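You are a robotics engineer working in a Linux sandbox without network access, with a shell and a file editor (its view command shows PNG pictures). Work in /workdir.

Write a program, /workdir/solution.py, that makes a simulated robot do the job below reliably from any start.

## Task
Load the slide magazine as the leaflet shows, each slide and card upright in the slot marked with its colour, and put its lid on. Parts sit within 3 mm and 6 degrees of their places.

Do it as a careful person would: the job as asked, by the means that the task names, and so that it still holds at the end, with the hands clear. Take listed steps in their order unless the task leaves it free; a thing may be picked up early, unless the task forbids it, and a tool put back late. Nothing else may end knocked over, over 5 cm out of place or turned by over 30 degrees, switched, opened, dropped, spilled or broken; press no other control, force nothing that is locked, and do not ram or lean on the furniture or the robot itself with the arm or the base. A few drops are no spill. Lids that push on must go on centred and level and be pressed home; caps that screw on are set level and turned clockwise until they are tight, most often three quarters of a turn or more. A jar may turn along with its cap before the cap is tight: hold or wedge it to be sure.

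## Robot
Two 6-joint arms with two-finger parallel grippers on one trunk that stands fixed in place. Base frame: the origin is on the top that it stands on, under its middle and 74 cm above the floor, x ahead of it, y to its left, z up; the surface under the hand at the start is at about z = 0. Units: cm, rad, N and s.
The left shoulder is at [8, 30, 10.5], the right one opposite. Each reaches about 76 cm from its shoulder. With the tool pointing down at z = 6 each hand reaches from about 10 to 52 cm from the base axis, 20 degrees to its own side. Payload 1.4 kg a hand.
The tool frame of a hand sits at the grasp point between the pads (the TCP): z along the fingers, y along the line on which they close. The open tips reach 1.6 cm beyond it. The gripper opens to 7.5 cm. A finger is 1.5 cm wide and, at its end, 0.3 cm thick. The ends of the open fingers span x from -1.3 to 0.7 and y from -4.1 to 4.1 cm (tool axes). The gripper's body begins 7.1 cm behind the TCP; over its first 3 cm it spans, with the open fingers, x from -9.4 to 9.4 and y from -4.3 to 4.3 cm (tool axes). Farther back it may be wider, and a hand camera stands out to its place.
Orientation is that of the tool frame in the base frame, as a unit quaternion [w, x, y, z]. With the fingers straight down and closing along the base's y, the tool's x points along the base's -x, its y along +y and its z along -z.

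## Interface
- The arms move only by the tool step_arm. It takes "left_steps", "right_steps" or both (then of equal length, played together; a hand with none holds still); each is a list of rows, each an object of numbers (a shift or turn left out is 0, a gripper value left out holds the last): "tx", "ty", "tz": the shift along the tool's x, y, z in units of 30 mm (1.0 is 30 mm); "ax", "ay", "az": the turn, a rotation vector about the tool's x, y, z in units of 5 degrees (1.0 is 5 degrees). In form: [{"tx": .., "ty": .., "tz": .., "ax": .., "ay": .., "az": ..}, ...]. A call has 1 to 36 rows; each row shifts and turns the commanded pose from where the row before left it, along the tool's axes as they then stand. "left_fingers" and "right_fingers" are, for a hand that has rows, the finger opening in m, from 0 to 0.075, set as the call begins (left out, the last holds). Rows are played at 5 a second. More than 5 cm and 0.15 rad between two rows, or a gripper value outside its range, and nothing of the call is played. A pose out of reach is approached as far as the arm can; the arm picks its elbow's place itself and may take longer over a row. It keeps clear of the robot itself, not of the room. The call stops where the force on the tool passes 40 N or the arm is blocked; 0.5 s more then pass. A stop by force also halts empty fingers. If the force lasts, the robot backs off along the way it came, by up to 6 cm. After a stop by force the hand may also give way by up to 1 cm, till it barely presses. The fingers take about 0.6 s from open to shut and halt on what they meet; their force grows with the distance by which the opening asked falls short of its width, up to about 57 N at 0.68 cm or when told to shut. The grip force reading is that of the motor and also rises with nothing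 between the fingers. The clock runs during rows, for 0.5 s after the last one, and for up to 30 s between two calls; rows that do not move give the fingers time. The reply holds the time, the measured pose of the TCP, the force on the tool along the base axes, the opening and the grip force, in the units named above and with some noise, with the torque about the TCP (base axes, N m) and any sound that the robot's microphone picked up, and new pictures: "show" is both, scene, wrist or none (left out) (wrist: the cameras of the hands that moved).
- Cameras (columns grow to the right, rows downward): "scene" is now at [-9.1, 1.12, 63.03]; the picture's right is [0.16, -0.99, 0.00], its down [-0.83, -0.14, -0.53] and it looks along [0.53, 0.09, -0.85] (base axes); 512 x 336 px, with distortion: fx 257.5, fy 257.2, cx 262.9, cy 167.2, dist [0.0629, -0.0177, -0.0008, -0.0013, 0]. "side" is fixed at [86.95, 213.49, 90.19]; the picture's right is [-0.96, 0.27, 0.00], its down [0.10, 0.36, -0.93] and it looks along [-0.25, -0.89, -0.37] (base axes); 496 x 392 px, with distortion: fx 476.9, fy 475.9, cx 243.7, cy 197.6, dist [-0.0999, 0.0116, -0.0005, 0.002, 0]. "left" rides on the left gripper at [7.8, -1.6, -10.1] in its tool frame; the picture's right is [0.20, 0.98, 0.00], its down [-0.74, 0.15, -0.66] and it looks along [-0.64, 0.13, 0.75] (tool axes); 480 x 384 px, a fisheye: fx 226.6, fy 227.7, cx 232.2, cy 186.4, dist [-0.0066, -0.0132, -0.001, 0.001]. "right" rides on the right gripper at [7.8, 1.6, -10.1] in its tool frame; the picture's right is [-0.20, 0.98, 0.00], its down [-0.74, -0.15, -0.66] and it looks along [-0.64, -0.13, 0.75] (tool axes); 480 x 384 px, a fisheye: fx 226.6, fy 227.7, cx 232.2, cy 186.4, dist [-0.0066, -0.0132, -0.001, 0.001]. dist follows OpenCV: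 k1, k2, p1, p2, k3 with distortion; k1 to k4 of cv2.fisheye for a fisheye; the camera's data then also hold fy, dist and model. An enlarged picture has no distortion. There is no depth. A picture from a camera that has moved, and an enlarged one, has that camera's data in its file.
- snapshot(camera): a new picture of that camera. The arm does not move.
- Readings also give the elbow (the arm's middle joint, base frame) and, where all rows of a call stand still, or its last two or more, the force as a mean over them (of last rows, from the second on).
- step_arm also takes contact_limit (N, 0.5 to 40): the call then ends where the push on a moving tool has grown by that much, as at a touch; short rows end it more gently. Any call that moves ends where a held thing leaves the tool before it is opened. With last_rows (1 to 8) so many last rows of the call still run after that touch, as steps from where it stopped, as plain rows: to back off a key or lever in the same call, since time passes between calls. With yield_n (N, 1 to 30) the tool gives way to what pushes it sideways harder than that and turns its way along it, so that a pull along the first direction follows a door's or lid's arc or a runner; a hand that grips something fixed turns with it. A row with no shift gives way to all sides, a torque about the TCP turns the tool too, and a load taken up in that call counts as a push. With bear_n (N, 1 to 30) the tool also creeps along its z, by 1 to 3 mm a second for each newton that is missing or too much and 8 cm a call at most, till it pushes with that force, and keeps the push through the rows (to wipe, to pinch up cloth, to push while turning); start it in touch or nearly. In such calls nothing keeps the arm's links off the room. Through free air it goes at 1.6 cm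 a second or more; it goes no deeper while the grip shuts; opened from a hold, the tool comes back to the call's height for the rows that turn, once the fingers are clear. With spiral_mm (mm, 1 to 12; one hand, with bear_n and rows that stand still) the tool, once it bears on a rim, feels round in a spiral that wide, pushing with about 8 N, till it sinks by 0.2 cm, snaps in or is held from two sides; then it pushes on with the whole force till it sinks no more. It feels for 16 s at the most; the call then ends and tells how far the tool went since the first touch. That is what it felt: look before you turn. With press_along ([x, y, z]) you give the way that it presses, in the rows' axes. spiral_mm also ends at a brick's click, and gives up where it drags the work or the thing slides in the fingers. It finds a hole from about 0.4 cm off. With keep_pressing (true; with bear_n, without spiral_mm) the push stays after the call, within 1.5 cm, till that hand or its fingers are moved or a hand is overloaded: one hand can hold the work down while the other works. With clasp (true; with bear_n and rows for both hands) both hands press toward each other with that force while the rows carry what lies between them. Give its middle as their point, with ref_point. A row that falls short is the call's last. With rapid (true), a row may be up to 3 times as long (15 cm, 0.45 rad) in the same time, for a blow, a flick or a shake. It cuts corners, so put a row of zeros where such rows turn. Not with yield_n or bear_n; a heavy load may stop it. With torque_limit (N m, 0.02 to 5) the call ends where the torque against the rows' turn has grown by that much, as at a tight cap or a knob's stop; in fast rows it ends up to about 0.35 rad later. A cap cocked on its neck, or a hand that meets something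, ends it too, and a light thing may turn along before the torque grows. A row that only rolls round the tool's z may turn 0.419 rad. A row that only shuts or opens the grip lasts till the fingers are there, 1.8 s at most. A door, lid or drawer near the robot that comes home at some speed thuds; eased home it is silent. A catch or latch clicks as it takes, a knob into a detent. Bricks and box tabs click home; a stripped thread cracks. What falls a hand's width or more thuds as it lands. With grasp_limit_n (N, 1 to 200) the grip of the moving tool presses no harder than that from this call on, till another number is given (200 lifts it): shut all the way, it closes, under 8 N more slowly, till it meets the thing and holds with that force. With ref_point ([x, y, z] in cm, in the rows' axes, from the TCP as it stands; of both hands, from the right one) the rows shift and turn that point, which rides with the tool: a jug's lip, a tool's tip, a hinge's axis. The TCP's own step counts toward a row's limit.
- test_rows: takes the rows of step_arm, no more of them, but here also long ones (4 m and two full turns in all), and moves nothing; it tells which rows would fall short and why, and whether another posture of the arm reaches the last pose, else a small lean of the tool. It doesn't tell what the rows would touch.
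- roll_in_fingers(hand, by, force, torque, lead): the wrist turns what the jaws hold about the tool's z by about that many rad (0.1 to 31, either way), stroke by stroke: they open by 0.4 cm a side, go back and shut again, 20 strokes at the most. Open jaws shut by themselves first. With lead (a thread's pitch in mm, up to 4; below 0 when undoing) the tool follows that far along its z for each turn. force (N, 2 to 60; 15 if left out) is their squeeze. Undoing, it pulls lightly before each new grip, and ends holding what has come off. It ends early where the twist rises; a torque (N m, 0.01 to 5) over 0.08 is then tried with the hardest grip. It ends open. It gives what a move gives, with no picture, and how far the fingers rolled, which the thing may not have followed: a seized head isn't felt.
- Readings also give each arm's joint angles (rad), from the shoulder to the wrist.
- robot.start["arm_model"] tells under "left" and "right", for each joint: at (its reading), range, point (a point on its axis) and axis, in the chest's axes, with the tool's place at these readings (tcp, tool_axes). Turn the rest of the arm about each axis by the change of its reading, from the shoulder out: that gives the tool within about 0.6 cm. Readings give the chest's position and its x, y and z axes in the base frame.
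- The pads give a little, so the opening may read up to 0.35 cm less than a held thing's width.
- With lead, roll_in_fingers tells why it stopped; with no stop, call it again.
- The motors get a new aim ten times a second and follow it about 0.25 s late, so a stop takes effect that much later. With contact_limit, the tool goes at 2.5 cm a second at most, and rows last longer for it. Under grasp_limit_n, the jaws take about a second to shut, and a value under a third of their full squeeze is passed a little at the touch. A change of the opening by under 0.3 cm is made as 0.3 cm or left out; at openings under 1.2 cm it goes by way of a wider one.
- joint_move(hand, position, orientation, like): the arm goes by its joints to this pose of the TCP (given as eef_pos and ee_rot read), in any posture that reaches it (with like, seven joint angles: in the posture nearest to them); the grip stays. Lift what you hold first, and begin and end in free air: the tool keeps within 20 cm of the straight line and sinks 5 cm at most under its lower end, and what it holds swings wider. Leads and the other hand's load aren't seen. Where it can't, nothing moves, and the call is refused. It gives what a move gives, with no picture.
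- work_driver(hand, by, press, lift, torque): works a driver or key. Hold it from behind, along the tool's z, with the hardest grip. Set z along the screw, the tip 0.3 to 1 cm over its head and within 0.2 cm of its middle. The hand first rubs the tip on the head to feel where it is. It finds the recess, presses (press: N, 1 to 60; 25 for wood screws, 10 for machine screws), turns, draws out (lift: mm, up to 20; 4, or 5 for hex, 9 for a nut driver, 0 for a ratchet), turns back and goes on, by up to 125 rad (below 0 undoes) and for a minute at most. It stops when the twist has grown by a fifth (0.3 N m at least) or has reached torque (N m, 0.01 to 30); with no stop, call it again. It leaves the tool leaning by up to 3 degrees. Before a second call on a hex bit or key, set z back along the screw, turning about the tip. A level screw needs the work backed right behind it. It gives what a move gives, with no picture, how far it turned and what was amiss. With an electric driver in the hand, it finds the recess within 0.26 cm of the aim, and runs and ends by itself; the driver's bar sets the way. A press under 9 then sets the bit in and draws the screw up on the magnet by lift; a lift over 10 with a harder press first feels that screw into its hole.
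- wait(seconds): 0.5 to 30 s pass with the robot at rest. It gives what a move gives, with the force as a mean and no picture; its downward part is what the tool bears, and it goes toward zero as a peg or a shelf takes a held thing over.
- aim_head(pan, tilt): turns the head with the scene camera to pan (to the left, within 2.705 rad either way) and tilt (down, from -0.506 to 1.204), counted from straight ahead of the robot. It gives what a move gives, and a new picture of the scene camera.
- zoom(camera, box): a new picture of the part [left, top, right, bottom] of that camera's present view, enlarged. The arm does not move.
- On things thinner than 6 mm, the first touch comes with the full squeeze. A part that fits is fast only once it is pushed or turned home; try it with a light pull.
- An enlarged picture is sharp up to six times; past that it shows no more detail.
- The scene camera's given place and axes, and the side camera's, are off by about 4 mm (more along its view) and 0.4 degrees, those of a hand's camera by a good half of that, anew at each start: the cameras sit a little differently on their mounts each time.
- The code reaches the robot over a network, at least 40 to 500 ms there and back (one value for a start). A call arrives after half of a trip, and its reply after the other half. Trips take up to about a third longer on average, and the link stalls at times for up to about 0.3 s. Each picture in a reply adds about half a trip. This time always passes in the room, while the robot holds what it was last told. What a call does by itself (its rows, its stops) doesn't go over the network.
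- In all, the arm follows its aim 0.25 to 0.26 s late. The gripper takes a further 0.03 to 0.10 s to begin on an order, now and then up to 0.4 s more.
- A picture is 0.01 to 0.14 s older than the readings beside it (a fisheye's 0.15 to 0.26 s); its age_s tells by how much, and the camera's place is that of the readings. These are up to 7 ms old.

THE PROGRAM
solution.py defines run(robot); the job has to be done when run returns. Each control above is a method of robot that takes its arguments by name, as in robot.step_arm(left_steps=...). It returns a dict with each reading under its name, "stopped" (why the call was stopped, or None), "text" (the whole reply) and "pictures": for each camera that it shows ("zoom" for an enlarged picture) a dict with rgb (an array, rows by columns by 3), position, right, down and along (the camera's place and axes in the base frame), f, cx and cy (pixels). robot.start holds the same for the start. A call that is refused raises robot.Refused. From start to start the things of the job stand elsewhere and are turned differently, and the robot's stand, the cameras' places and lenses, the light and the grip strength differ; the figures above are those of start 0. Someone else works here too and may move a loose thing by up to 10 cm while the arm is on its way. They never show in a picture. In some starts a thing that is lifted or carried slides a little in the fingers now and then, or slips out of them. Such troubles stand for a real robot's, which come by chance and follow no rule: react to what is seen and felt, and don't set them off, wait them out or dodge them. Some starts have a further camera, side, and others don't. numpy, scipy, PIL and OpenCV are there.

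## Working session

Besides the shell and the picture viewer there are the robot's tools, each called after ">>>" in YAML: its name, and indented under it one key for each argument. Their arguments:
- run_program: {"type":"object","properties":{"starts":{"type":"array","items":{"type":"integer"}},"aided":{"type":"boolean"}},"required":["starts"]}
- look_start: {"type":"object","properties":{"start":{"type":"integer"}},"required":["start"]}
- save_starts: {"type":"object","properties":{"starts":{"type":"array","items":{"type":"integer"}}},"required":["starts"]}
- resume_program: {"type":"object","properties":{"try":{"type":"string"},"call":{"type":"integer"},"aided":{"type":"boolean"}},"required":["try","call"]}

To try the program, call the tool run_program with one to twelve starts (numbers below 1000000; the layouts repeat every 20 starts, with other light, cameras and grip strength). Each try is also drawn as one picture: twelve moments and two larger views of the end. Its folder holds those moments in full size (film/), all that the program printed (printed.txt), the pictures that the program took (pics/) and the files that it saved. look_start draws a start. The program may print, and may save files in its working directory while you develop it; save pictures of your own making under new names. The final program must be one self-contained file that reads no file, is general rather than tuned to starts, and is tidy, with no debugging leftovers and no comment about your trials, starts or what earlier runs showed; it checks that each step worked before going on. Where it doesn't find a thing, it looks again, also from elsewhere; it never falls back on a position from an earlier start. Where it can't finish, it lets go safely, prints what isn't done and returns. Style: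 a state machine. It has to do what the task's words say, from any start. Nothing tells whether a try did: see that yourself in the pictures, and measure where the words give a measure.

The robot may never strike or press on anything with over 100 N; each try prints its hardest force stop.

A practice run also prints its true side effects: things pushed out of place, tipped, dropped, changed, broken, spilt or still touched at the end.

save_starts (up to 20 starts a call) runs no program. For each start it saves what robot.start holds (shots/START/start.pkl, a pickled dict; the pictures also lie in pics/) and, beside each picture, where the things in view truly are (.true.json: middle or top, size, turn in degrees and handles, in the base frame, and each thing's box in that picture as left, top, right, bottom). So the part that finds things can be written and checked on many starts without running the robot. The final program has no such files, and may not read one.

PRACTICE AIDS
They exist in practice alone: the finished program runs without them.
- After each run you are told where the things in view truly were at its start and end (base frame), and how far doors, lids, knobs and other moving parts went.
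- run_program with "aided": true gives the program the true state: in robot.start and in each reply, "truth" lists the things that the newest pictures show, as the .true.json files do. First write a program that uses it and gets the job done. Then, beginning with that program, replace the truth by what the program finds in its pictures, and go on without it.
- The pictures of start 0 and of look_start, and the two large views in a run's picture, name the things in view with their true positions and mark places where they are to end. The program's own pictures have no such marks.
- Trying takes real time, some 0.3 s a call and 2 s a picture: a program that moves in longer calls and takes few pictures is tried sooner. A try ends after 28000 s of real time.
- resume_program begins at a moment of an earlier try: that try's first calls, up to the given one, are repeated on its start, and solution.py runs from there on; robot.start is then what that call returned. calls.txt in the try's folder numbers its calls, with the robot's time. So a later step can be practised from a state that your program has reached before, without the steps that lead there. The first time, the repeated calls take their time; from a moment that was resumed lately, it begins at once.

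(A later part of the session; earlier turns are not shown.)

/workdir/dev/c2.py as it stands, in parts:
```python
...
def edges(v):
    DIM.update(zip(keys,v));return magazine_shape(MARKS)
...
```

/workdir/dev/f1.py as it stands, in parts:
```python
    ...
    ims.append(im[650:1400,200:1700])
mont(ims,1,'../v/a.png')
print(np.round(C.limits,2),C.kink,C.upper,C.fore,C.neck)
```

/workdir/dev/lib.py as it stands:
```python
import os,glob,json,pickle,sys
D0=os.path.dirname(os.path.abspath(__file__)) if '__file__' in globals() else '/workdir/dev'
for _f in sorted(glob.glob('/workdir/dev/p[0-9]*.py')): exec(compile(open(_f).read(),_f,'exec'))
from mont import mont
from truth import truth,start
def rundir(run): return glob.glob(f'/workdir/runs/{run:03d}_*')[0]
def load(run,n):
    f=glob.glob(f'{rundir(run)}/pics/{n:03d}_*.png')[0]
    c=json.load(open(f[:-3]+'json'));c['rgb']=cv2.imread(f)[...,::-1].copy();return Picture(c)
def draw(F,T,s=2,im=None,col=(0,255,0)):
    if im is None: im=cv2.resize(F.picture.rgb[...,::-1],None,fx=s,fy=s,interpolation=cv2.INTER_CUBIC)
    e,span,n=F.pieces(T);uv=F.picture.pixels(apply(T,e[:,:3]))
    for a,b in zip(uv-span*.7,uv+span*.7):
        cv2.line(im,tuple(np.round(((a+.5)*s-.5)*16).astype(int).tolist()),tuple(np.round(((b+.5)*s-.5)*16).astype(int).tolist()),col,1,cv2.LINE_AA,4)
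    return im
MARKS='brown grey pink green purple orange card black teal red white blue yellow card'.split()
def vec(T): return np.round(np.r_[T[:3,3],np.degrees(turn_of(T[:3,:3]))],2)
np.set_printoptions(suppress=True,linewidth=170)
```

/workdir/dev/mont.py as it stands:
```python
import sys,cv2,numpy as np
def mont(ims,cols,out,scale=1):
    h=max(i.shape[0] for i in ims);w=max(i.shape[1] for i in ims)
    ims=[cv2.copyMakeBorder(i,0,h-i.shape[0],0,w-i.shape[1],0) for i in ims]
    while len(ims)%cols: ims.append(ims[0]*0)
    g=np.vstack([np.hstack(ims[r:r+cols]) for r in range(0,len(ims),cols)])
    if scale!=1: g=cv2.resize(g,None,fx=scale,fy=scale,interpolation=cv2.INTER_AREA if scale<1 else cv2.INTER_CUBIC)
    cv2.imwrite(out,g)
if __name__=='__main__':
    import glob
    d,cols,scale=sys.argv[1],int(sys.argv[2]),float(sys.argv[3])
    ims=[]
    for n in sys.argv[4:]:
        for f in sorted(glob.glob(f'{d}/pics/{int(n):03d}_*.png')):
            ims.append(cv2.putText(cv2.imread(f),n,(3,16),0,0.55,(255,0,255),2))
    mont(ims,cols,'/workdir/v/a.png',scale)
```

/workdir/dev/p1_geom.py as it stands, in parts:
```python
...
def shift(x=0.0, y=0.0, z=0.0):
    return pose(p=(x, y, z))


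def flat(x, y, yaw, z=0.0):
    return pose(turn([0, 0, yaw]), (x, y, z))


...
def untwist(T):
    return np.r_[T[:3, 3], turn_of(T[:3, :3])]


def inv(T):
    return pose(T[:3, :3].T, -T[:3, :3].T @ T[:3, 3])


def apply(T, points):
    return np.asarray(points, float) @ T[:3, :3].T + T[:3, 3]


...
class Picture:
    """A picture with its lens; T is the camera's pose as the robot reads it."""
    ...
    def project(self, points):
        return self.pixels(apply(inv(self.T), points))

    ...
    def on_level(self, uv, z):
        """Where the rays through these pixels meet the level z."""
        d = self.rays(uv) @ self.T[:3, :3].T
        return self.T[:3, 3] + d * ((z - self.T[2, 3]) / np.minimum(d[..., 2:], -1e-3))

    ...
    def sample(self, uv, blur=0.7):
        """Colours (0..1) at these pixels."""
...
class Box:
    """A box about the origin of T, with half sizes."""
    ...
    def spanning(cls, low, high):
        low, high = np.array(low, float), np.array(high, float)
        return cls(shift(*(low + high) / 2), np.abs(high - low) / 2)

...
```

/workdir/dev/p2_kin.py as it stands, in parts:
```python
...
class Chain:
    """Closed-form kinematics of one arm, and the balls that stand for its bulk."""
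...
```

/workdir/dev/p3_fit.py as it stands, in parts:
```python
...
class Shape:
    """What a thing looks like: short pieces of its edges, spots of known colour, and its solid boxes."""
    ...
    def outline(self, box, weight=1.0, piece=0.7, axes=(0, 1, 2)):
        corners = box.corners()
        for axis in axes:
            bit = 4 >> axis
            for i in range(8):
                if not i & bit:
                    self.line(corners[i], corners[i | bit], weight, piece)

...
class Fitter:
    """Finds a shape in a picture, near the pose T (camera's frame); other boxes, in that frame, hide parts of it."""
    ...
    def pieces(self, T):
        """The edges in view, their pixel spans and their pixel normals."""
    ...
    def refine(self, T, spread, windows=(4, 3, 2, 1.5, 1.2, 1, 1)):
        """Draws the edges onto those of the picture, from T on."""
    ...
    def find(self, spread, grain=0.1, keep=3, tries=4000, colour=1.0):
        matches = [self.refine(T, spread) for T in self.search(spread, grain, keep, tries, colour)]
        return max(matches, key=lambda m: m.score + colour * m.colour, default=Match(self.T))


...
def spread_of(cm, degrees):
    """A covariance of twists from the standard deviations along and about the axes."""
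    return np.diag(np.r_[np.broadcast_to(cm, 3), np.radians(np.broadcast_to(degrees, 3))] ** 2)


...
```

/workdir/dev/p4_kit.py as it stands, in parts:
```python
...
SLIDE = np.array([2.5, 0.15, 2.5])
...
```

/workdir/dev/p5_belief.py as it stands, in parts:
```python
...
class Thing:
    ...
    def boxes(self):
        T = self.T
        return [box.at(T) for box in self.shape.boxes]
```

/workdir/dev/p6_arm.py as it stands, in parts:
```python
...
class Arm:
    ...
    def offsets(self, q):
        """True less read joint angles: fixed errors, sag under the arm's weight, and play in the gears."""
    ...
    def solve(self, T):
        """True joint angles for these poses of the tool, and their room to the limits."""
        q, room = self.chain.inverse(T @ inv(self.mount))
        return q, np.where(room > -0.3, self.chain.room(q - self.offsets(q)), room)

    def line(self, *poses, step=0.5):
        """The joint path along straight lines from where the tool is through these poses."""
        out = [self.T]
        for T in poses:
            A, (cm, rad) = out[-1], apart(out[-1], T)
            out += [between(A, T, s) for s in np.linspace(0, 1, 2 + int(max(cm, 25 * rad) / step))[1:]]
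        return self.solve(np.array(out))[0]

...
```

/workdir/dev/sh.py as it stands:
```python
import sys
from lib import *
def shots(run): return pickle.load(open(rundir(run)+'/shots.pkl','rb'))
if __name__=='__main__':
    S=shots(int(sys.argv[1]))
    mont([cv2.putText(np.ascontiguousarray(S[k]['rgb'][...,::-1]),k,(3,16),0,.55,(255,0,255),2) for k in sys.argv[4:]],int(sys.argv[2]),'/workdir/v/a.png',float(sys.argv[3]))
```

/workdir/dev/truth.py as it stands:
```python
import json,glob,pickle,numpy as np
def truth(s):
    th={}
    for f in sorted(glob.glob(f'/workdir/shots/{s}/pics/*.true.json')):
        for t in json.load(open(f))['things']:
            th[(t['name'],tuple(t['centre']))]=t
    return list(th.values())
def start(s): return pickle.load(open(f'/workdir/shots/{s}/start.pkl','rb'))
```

View /workdir/v/a.png

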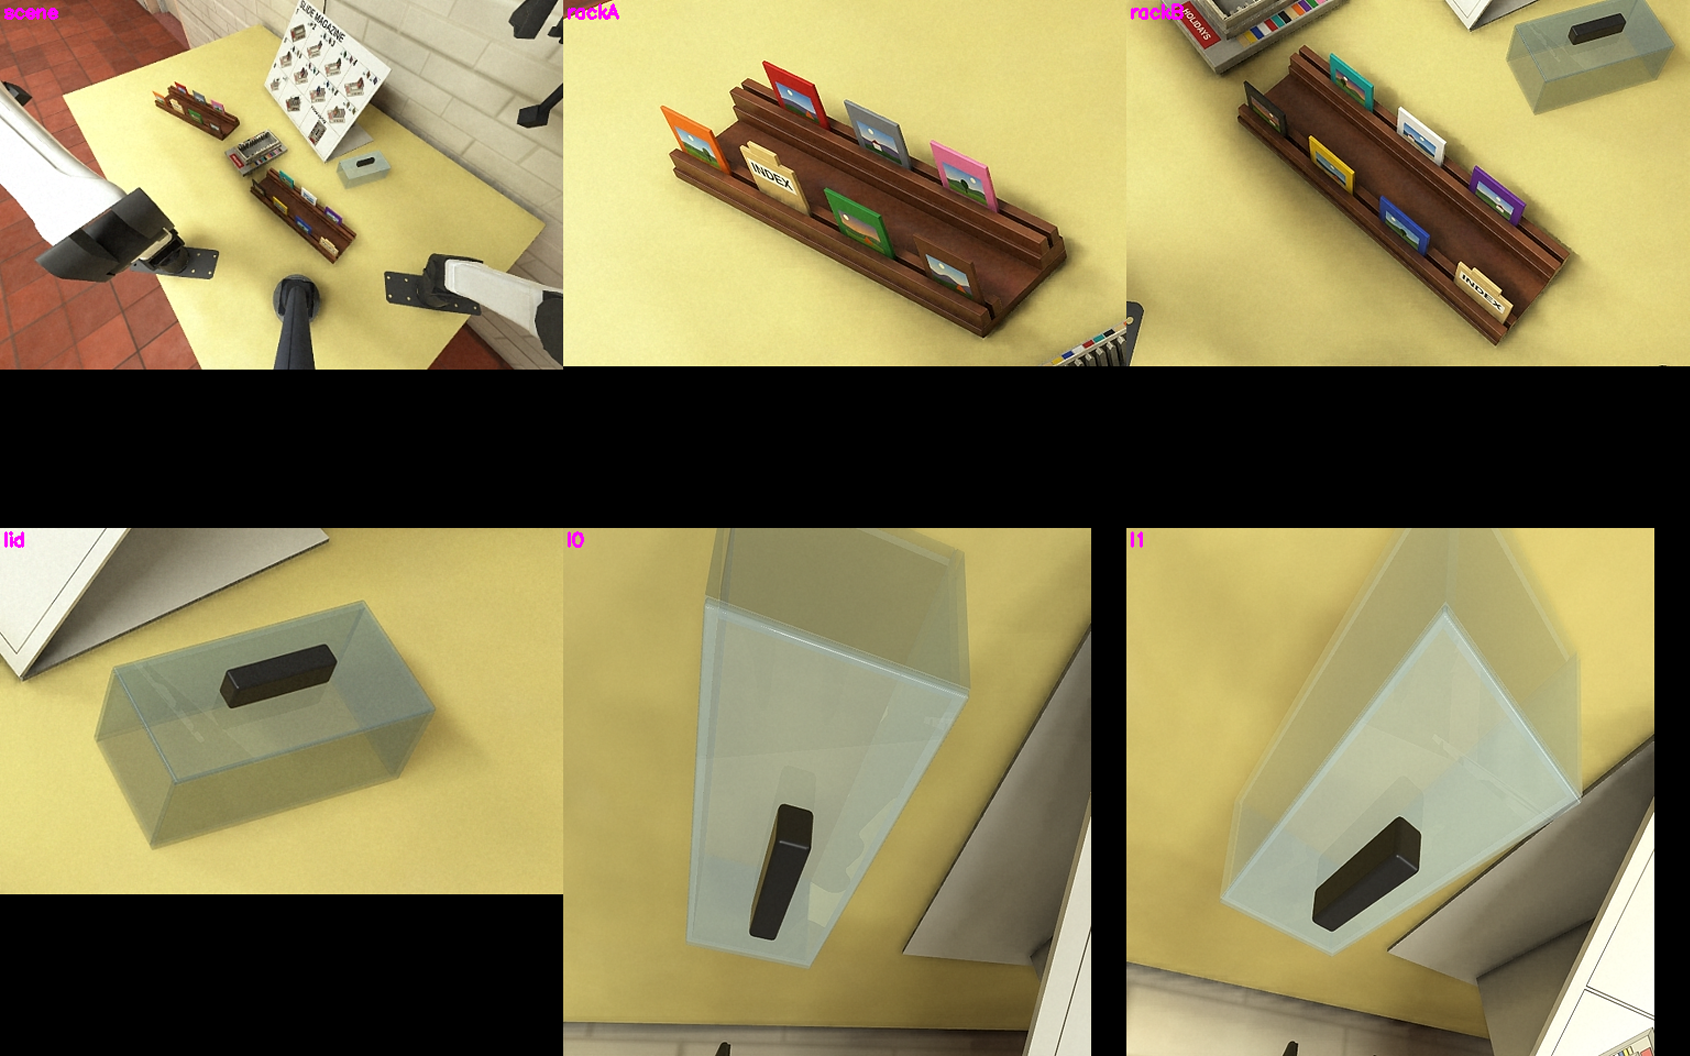

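```bash
cd /workdir/dev; cat > calib.py <<'E'
from lib import *
from sh import shots
from types import SimpleNamespace as NS
def calibrate(make,dims,items,fixed=(),wins=(3,2.5,2,2,1.5,1.2,1,1),spread=spread_of(.3,2),prior=20):
    """make(D,extra)->Shape ; items [picture,T,extra,hiding]"""
    keys=[k for k in dims if k not in fixed];v=np.array([dims[k] for k in keys],float);T0=[i[1] for i in items]
    mk=lambda v,x:make(NS(**{**dims,**dict(zip(keys,v))}),x)
    for win in wins:
        H=np.eye(len(v))*prior;b=np.zeros(len(v));sc=[]
        for it,Tp in zip(items,T0):
            p,T,x,hid=it;S=mk(v,x);E0=S.edges.copy()
            dE=np.array([(mk(v+1e-5*e,x).edges[:,:3]-E0[:,:3])/1e-5 for e in np.eye(len(v))])
            S.edges=np.c_[E0,np.arange(len(E0))]
            F=Fitter(p,S,Tp,hid);m=F.refine(T,spread,(win,win));T=it[1]=m.T;sc.append(m.score)
            e,span,n=F.pieces(T);d,pw,wt,J=F.offsets(T,win)
            Jp=np.einsum('nj,knj->nk',J[:,:3],dE[:,e[:,13].astype(int)]);w=pw/(1+(d/win)**2)**2
            Pi=np.linalg.inv(spread);A=J.T@(J*w[:,None])+Pi;B=J.T@(Jp*w[:,None])
            H+=Jp.T@(Jp*w[:,None])-B.T@np.linalg.solve(A,B);b+=Jp.T@(w*d)-B.T@np.linalg.solve(A,J.T@(w*d)-Pi@untwist(inv(Tp)@T))
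        v=v+np.linalg.solve(H,b)
    sd=np.sqrt(np.diag(np.linalg.inv(H)))
    print(np.round(sc,2),' '.join(f'{k}={x:.2f}'+('?' if s>.05 else '') for k,x,s in zip(keys,v,sd)))
    dims.update(zip(keys,v))
def show(make,dims,items,cols,s=2,scale=1,out='a'):
    mont([draw(Fitter(p,make(NS(**dims),x),T,hid),T,s) for p,T,x,hid in items],cols,f'/workdir/v/{out}.png',scale)
def eye(d): return d['eye'] if 'eye' in d else Picture(d).T
E
cat > k1.py <<'E'
from calib import *
S=shots(9);racks,M,L,T=S['truth']
def rack(D,x):
    s=Shape();bx=[Box.spanning((-D.L,-D.W,0),(D.L,D.W,D.H))]
    for y,top in((-3.3,D.t0),(3.3,D.t1)):
        for k in(-1,1): bx.append(Box.spanning((-D.l,y+k*D.g,top-1.2),(D.l,y+k*D.o,top)))
    bx.append(Box.spanning((-D.l2,D.s0,D.H),(D.l2,D.s1,D.t1-1.2)))
    for b in bx: s.outline(b,piece=1.03)
    s.boxes=bx
    for X in x:
        b=Box(X,SLIDE);s.boxes.append(b);s.outline(b)
    return s
dims=dict(L=15,W=4.6,H=.8,l=14.7,l2=14.7,g=.22,o=.95,t0=2,t1=3.2,s0=2.2,s1=4.4)
seats=[shift(x,-3.3,3.3) for x in(12,4,-4,-12)]+[shift(x,3.3,4.5) for x in(8,0,-8)]
items=[]
for k,r in(('rackA','A'),('rackB','B'),('brown0','A'),('brown1','A'),('teal0','B'),('teal1','B')):
    p=Picture(S[k]);T0=inv(eye(S[k]))@racks[r]
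    m=Fitter(p,rack(NS(**dims),seats),T0).find(spread_of(.4,.7));print(k,m.score,vec(inv(T0)@m.T));items.append([p,m.T,seats,[]])
if __name__=='__main__':
    calibrate(rack,dims,items)
    show(rack,dims,[items[i] for i in(0,1,2,4)],2,s=2,scale=.85)
E
python3 k1.py
```

```text
rackA 0.6964206643090793 [-0.42  0.41 -0.59 -0.1  -0.08  0.13]
rackB 0.7155299814045661 [-0.61  0.22 -0.81  0.02  0.22 -0.47]
brown0 0.6287551024960134 [ 0.35 -0.24 -0.81 -0.65 -1.57  1.23]
brown1 0.5743594566436162 [ 0.03  0.35 -0.81 -0.37 -1.03  0.16]
teal0 0.5677662700049867 [ 0.04  0.08  0.02 -0.66 -1.06 -1.83]
teal1 0.4643825355941436 [-0.45  0.33  0.68  0.85 -0.8  -0.39]
[0.75 0.77 0.68 0.54 0.6  0.46] L=14.98 W=4.53 H=0.81 l=15.01 l2=14.98 g=0.21 o=0.96 t0=2.01 t1=3.20 s0=2.16 s1=4.51
```

View /workdir/v/a.png

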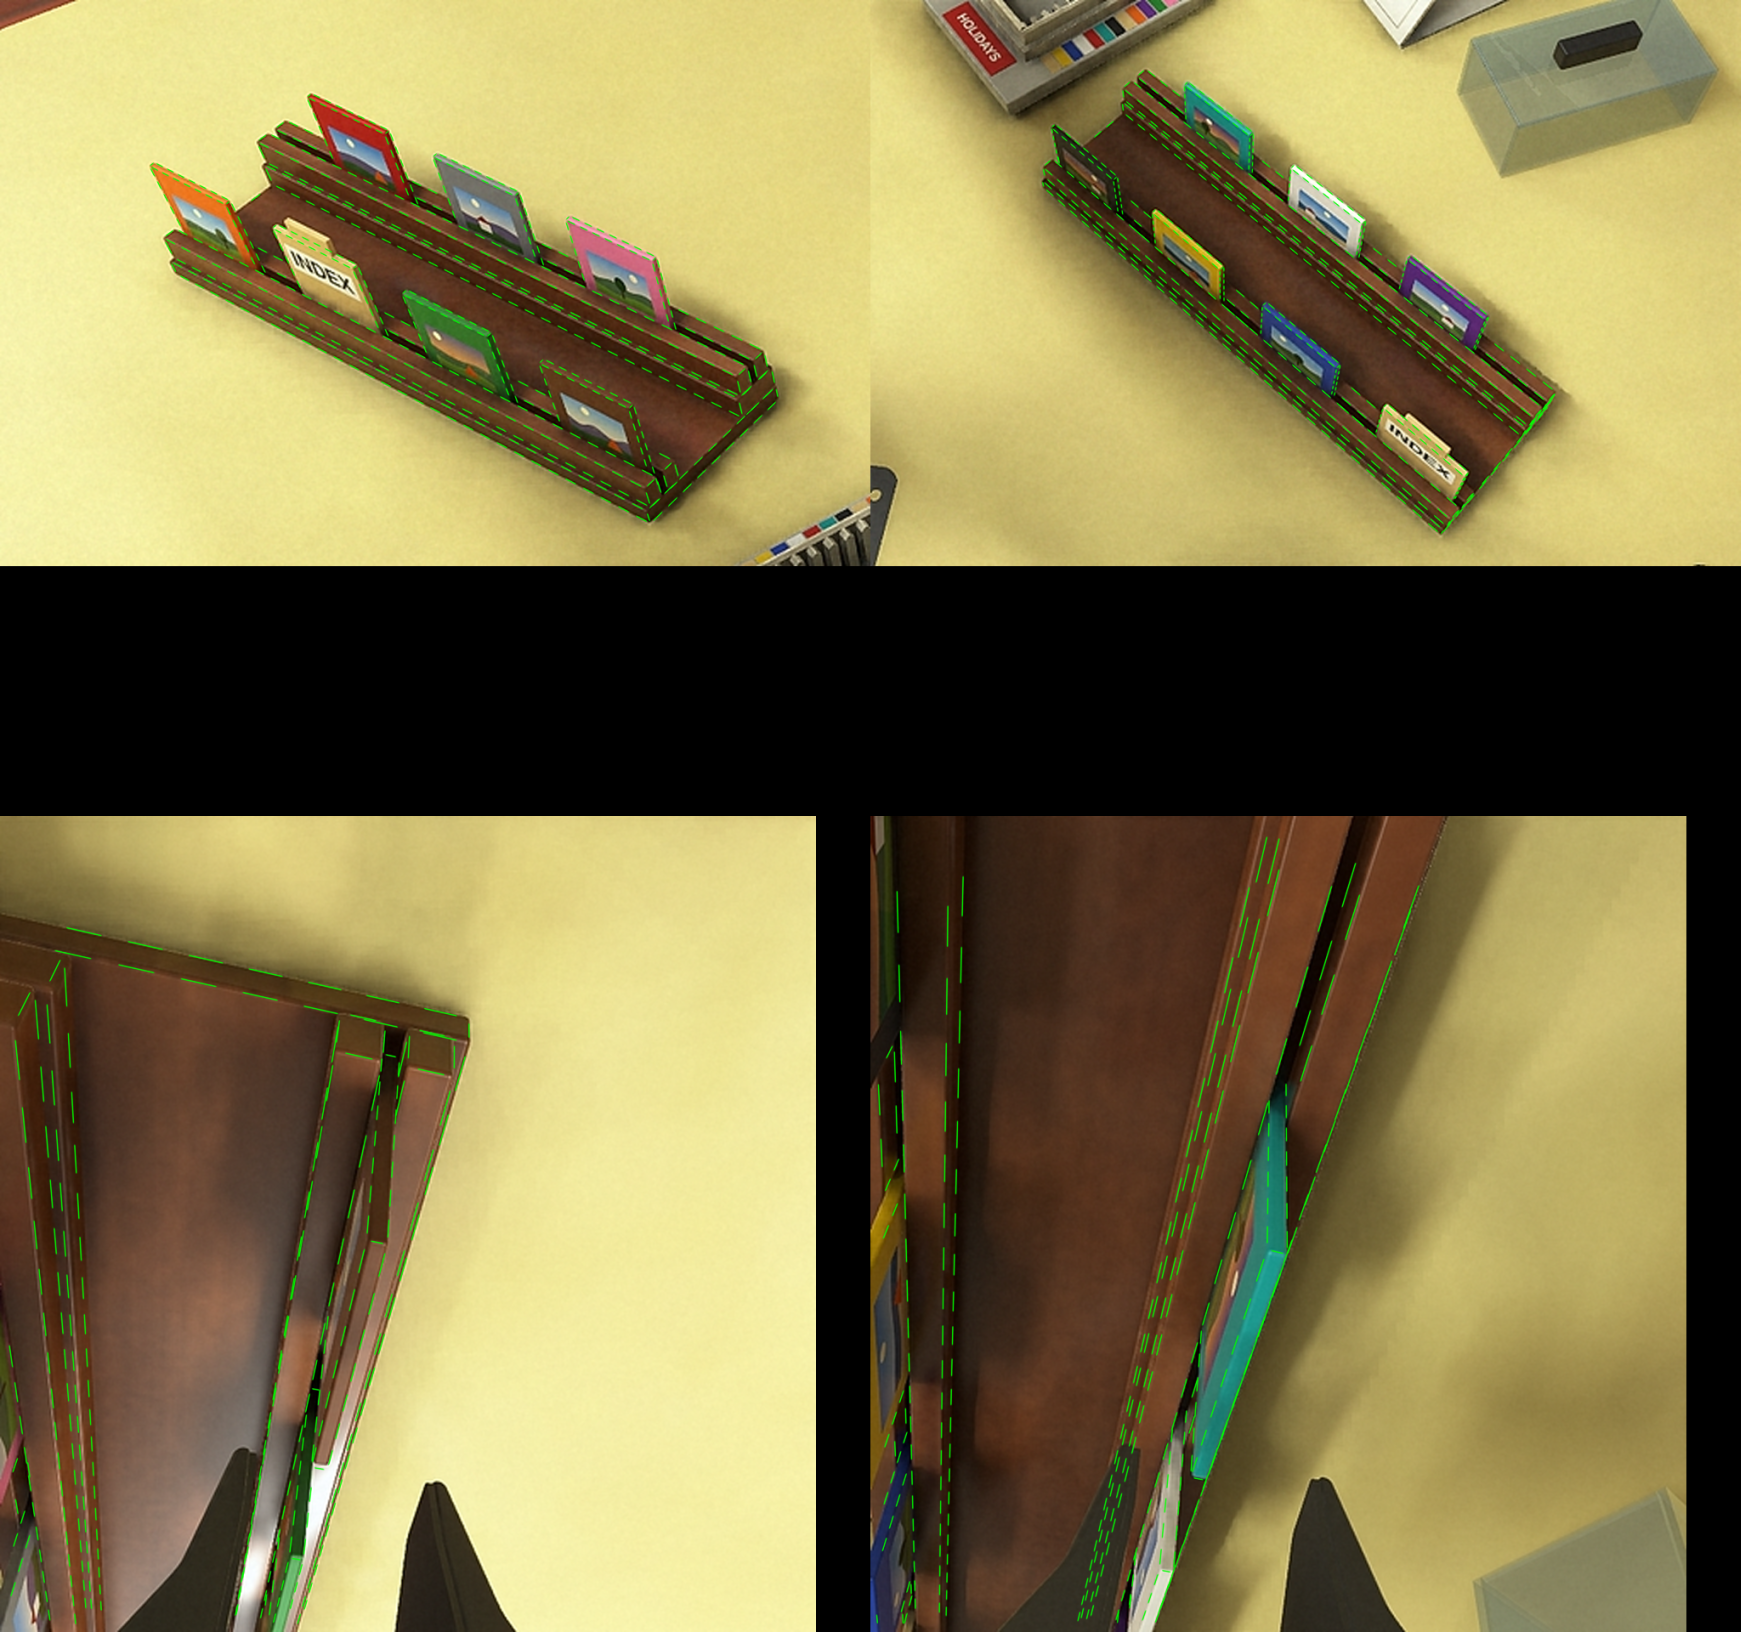

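```bash
cd /workdir/dev; cat > k2.py <<'E'
from calib import *
S=shots(9);racks,M,L,T=S['truth']
def lid(D,x):
    s=Shape();s.boxes=[Box.spanning((-D.a,-D.b,0),(D.a,D.b,D.h)),Box.spanning((-D.c,-D.d,D.h),(D.c,D.d,D.t))]
    for b in s.boxes: s.outline(b,piece=.73)
    return s
dims=dict(a=3.3,b=6.35,h=5.6,c=.5,d=2.3,t=7.2)
items=[]
for k in('lid','l0','l1'):
    p=Picture(S[k]);T0=inv(eye(S[k]))@L
    m=Fitter(p,lid(NS(**dims),0),T0).find(spread_of(.4,1));print(k,m.score,vec(inv(T0)@m.T));items.append([p,m.T,0,[]])
calibrate(lid,dims,items,fixed=('b',),wins=(6,5,4,3,2,2,1.5,1.5))
ims=[draw(Fitter(p,lid(NS(**dims),0),T),T,1.2) for p,T,_,_ in items]
DARK=-np.ones(3)/3**.5
def fing(D,x):
    s=Shape()
    for k in(-1,1):
        P=lambda x,t,z:(x,k*(3.75+t),z)
        s.line(P(D.xb,0,D.zt),P(D.xa,0,D.zt),piece=.41,across=(0,0,-1),step=DARK)
        s.line(P(D.xa,0,D.zt),P(D.xc,0,-4),piece=.53,across=(1,0,0),step=DARK)
        s.line(P(D.xb,0,D.zt),P(D.xb,D.t0,D.zt),2,across=(0,0,-1),step=DARK)
        s.line(P(D.xb,D.t0,D.zt),P(.6,D.t1,D.z1),piece=.43,across=(0,-k,0),step=DARK)
        s.line(P(.6,D.t1,D.z1),P(.8,D.t2,-3.5),piece=.53,across=(0,-k,0),step=DARK)
    return s
fd=dict(xb=.4,xa=-.8,zt=1.6,xc=-4.2,t0=.25,t1=.55,z1=0,t2=1.8);it=[]
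for s in range(19):
    st=start(s)
    for h in('left','right'):
        p=Picture(st['pictures'][h]);T0=inv(Chain(st,h).camera);it.append([p,T0,0,[]])
p=Picture(S['f7.5']);it.append([p,inv(Chain(start(8),'left').camera),0,[]])
T0=[i[1] for i in it]
sp=spread_of(.25,.3)
for rep in range(2):
    for i,T in zip(it,T0): i[1]=T
    calibrate(fing,fd,it,spread=sp,wins=(5,4,3,2,2,1.5,1,1),prior=50)
E_=np.array([vec(inv(a)@i[1]) for a,i in zip(T0,it)]);print(E_.mean(0),E_.std(0),E_[16],E_[-1])
ims+=[draw(Fitter(p,fing(NS(**fd),0),T),T,1.2) for p,T,_,_ in (it[-1],it[3],it[4])]
mont(ims,3,'../v/a.png')
E
python3 k2.py
```

```text
lid 0.7239471378285953 [-0.52 -0.2  -0.61 -0.07 -0.08 -0.17]
l0 0.6397012746356464 [ 0.19  0.07 -0.02 -0.49  0.29 -1.86]
l1 0.6459606942206375 [ 0.05 -0.17  0.25  0.28 -1.73  0.68]
[0.72 0.71 0.65] a=3.29 h=5.59 c=0.57 d=2.39 t=7.14
[0.7  0.9  0.76 0.9  0.8  0.89 0.81 0.88 0.73 0.88 0.86 0.91 0.91 0.83 0.9  0.83 0.92 0.91 0.9  0.66 0.82 0.9  0.68 0.89 0.81 0.9  0.91 0.81 0.82 0.86 0.82 0.89 0.81
 0.89 0.87 0.7  0.8  0.9  0.8 ] xb=0.58 xa=-0.72 zt=1.44 xc=-4.64 t0=0.26 t1=0.72 z1=-1.26? t2=1.43
[0.7  0.9  0.76 0.9  0.8  0.89 0.81 0.88 0.73 0.88 0.85 0.91 0.91 0.83 0.9  0.83 0.92 0.91 0.9  0.66 0.82 0.9  0.68 0.89 0.81 0.9  0.91 0.81 0.82 0.86 0.82 0.89 0.81
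 0.89 0.87 0.7  0.8  0.9  0.8 ] xb=0.58 xa=-0.72 zt=1.44 xc=-4.64 t0=0.26 t1=0.72 z1=-1.26? t2=1.43
[ 0.15102564 -0.04512821  0.00769231  0.02025641  0.00025641  0.00358974] [0.24343477 0.14158212 0.20191978 0.08325085 0.03647881 0.04963907] [-0.08  0.01  0.14 -0.03  0.02  0.03] [-0.09  0.05  0.16 -0.04  0.14  0.11]
```

View /workdir/v/a.png

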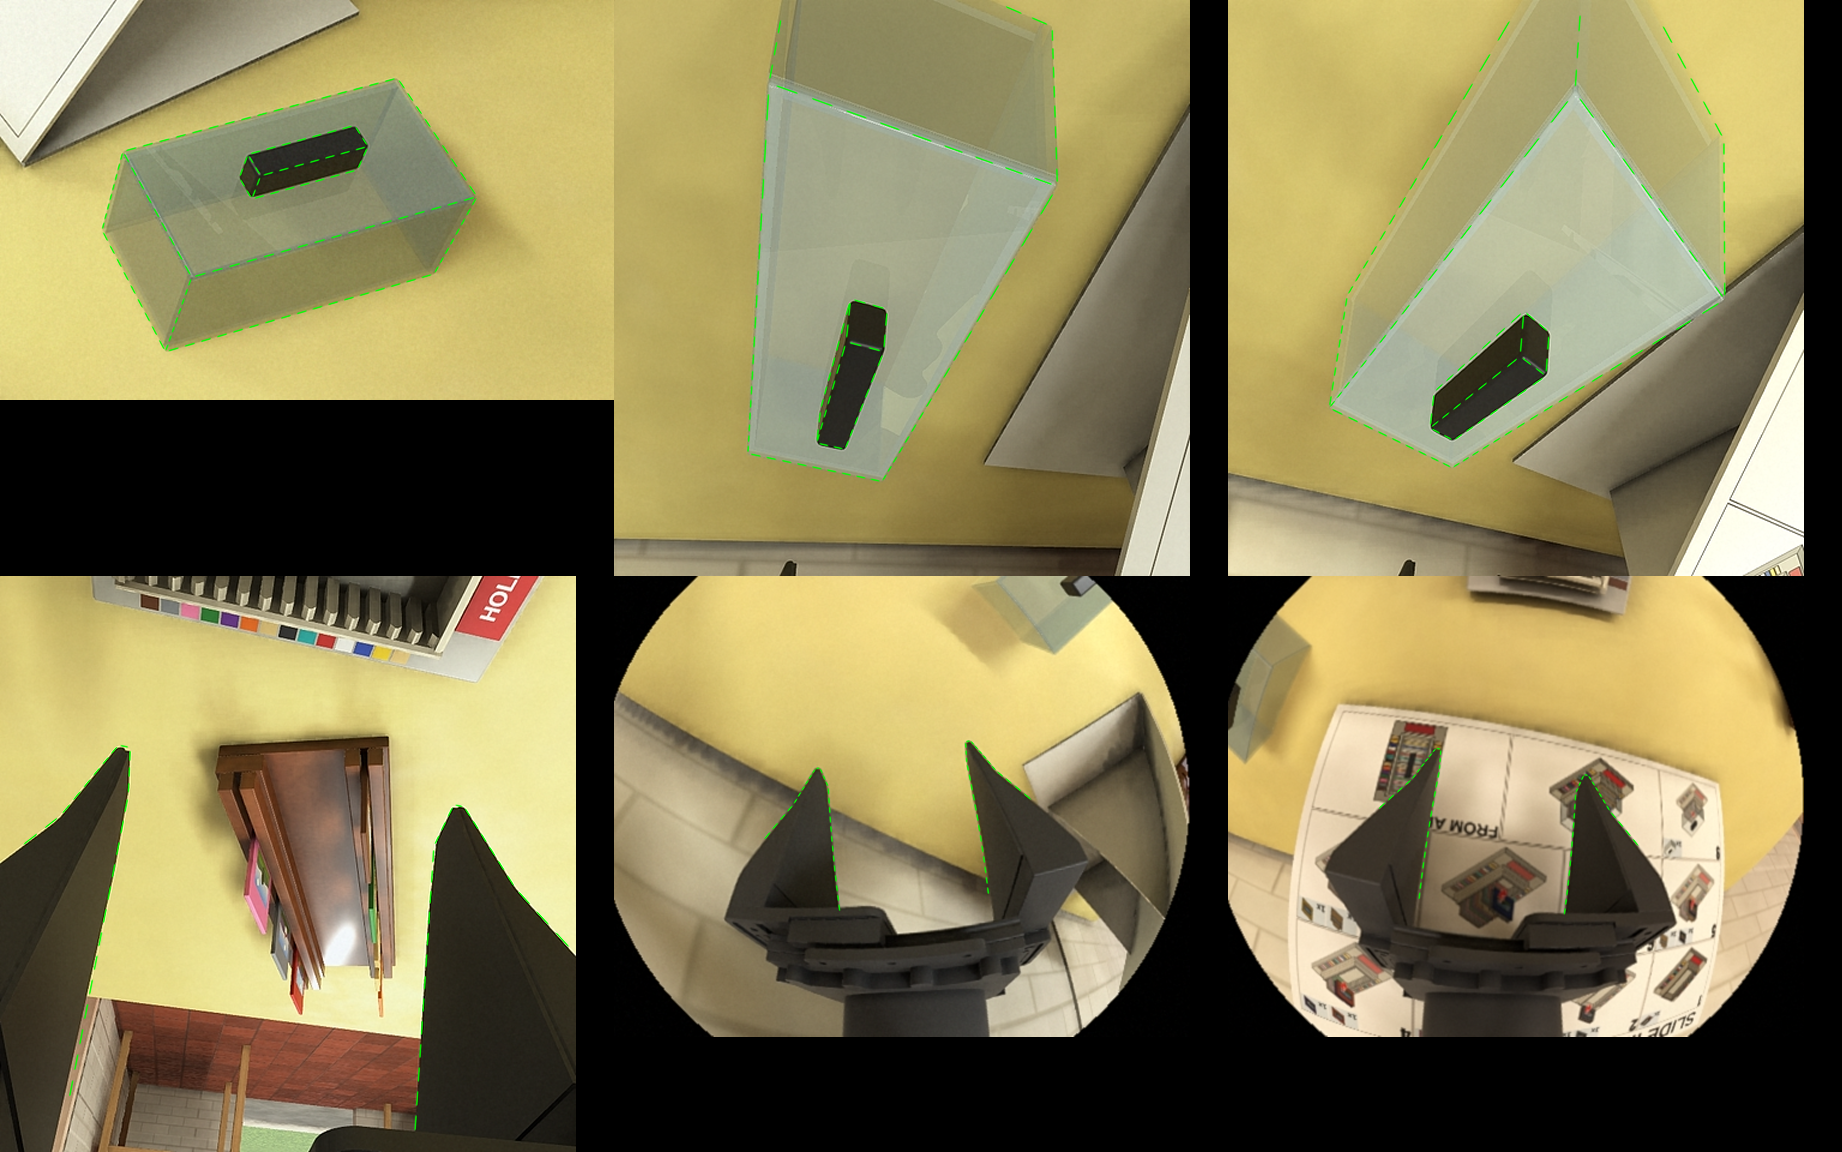

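```bash
cd /workdir/dev; cat > k3.py <<'E'
from calib import *
S=shots(9)
def corners(w,d,h): return np.array([(-w,0,0.2),(w,0,0.2),(w,d,h),(-w,d,h)])
obs={13:[(222,109),(326,104),(336,2),(204,10)],2:[(1301-1024,113),(1376-1024,145),(1421-1024,55),(1306-1024,8)],9:[(171,153),(209,177),(262,110),(234,45)][::1],15:[(247,781-672),(305,847-672),(354,768-672),(274,724-672)],3:[(247,434-336),(304,487-336),(348,413-336),(278,356-336)],7:[(725-512,848-672),(793-512,795-672),(769-512,710-672),(664-512,768-672)]}
del obs[9]
P={s:Picture(start(s)['pictures']['scene']) for s in obs}
x0=[16,10,25]
for s in obs:
    a,b=P[s].on_level(np.array(obs[s][:2],float),0);x0+=[*((a+b)/2)[:2],np.arctan2(*(b-a)[1::-1])]
f=lambda x:np.concatenate([(P[s].project(apply(flat(*x[3+3*i:6+3*i]),corners(*x[:3])))-obs[s]).ravel() for i,s in enumerate(obs)])
r=least_squares(f,x0,loss='soft_l1');print(np.round(r.x,2),np.round(f(r.x)))
# orthographic view of the board and of the table behind it
ims=[]
for i,s in enumerate(obs):
    if s not in(13,3): continue
    T=flat(*r.x[3+3*i:6+3*i]);w,d,h=r.x[:3];u,v=np.meshgrid(np.linspace(-1.1,1.1,440),np.linspace(1.1,-.1,400))
    ims.append((P[s].sample(P[s].project(apply(T,np.stack([u*w,v*d,v*h],-1))),.3)[...,::-1]*255).astype(np.uint8))
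p=Picture(S['l0']);p.T=S['l0']['eye'];p1=Picture(S['l1']);p1.T=S['l1']['eye'];sc=Picture(S['scene'])
a,b=sc.on_level(np.array([(265/1.1,92/1.1),(327/1.1,162/1.1)]),0);T=flat(*((a+b)/2)[:2],np.arctan2(*(b-a)[1::-1]));print(vec(T),np.linalg.norm(a-b))
print('base corner',apply(inv(T),p.on_level([(903-563)/1.1,(953-528)/1.1],.2)),'table edge',apply(inv(T),sc.on_level(np.array([(545/1.1,228/1.1),(400/1.1,128/1.1),(64/1.1,96/1.1),(262/1.1,25/1.1),(200/1.1,365/1.1)]),0)))
ims.append(cv2.resize(cv2.imread('../shots/1/pics/000_right.png'),None,fx=1.04,fy=1.04))
mont(ims,3,'../v/a.png')
E
python3 k3.py
```

```text
[19.82 13.9  27.37 45.78 -7.47 -1.55 41.98 29.41 -1.43 54.88 10.41 -2.3  57.84  6.79 -2.49 40.89 -5.31 -0.92] [  0.   1.  -6.  -1.  -0.   1.   1.  -0. -17.  -9.  -1.   1.  11.  -3.  -0.   6.   1.  11.   0.  -2.  -0.   1.  -0.  -1.   1.  -3.  -8.   2.   1.  -2.  -1.   1.  -2.
   2.   1.  -5.  -0.   0.   1.  -0.]
[  55.63    7.14    0.     -0.     -0.   -141.12] 38.648536757938906
base corner [21.3207477  18.60856236  0.2       ] table edge [[ 65.34148471  33.3936664    0.        ]
 [ 20.80123876  28.82134899   0.        ]
 [-53.73989296 -61.73083612   0.        ]
 [-61.01015922  21.95501329   0.        ]
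 [ 46.34405876 -51.28658249   0.        ]]
```

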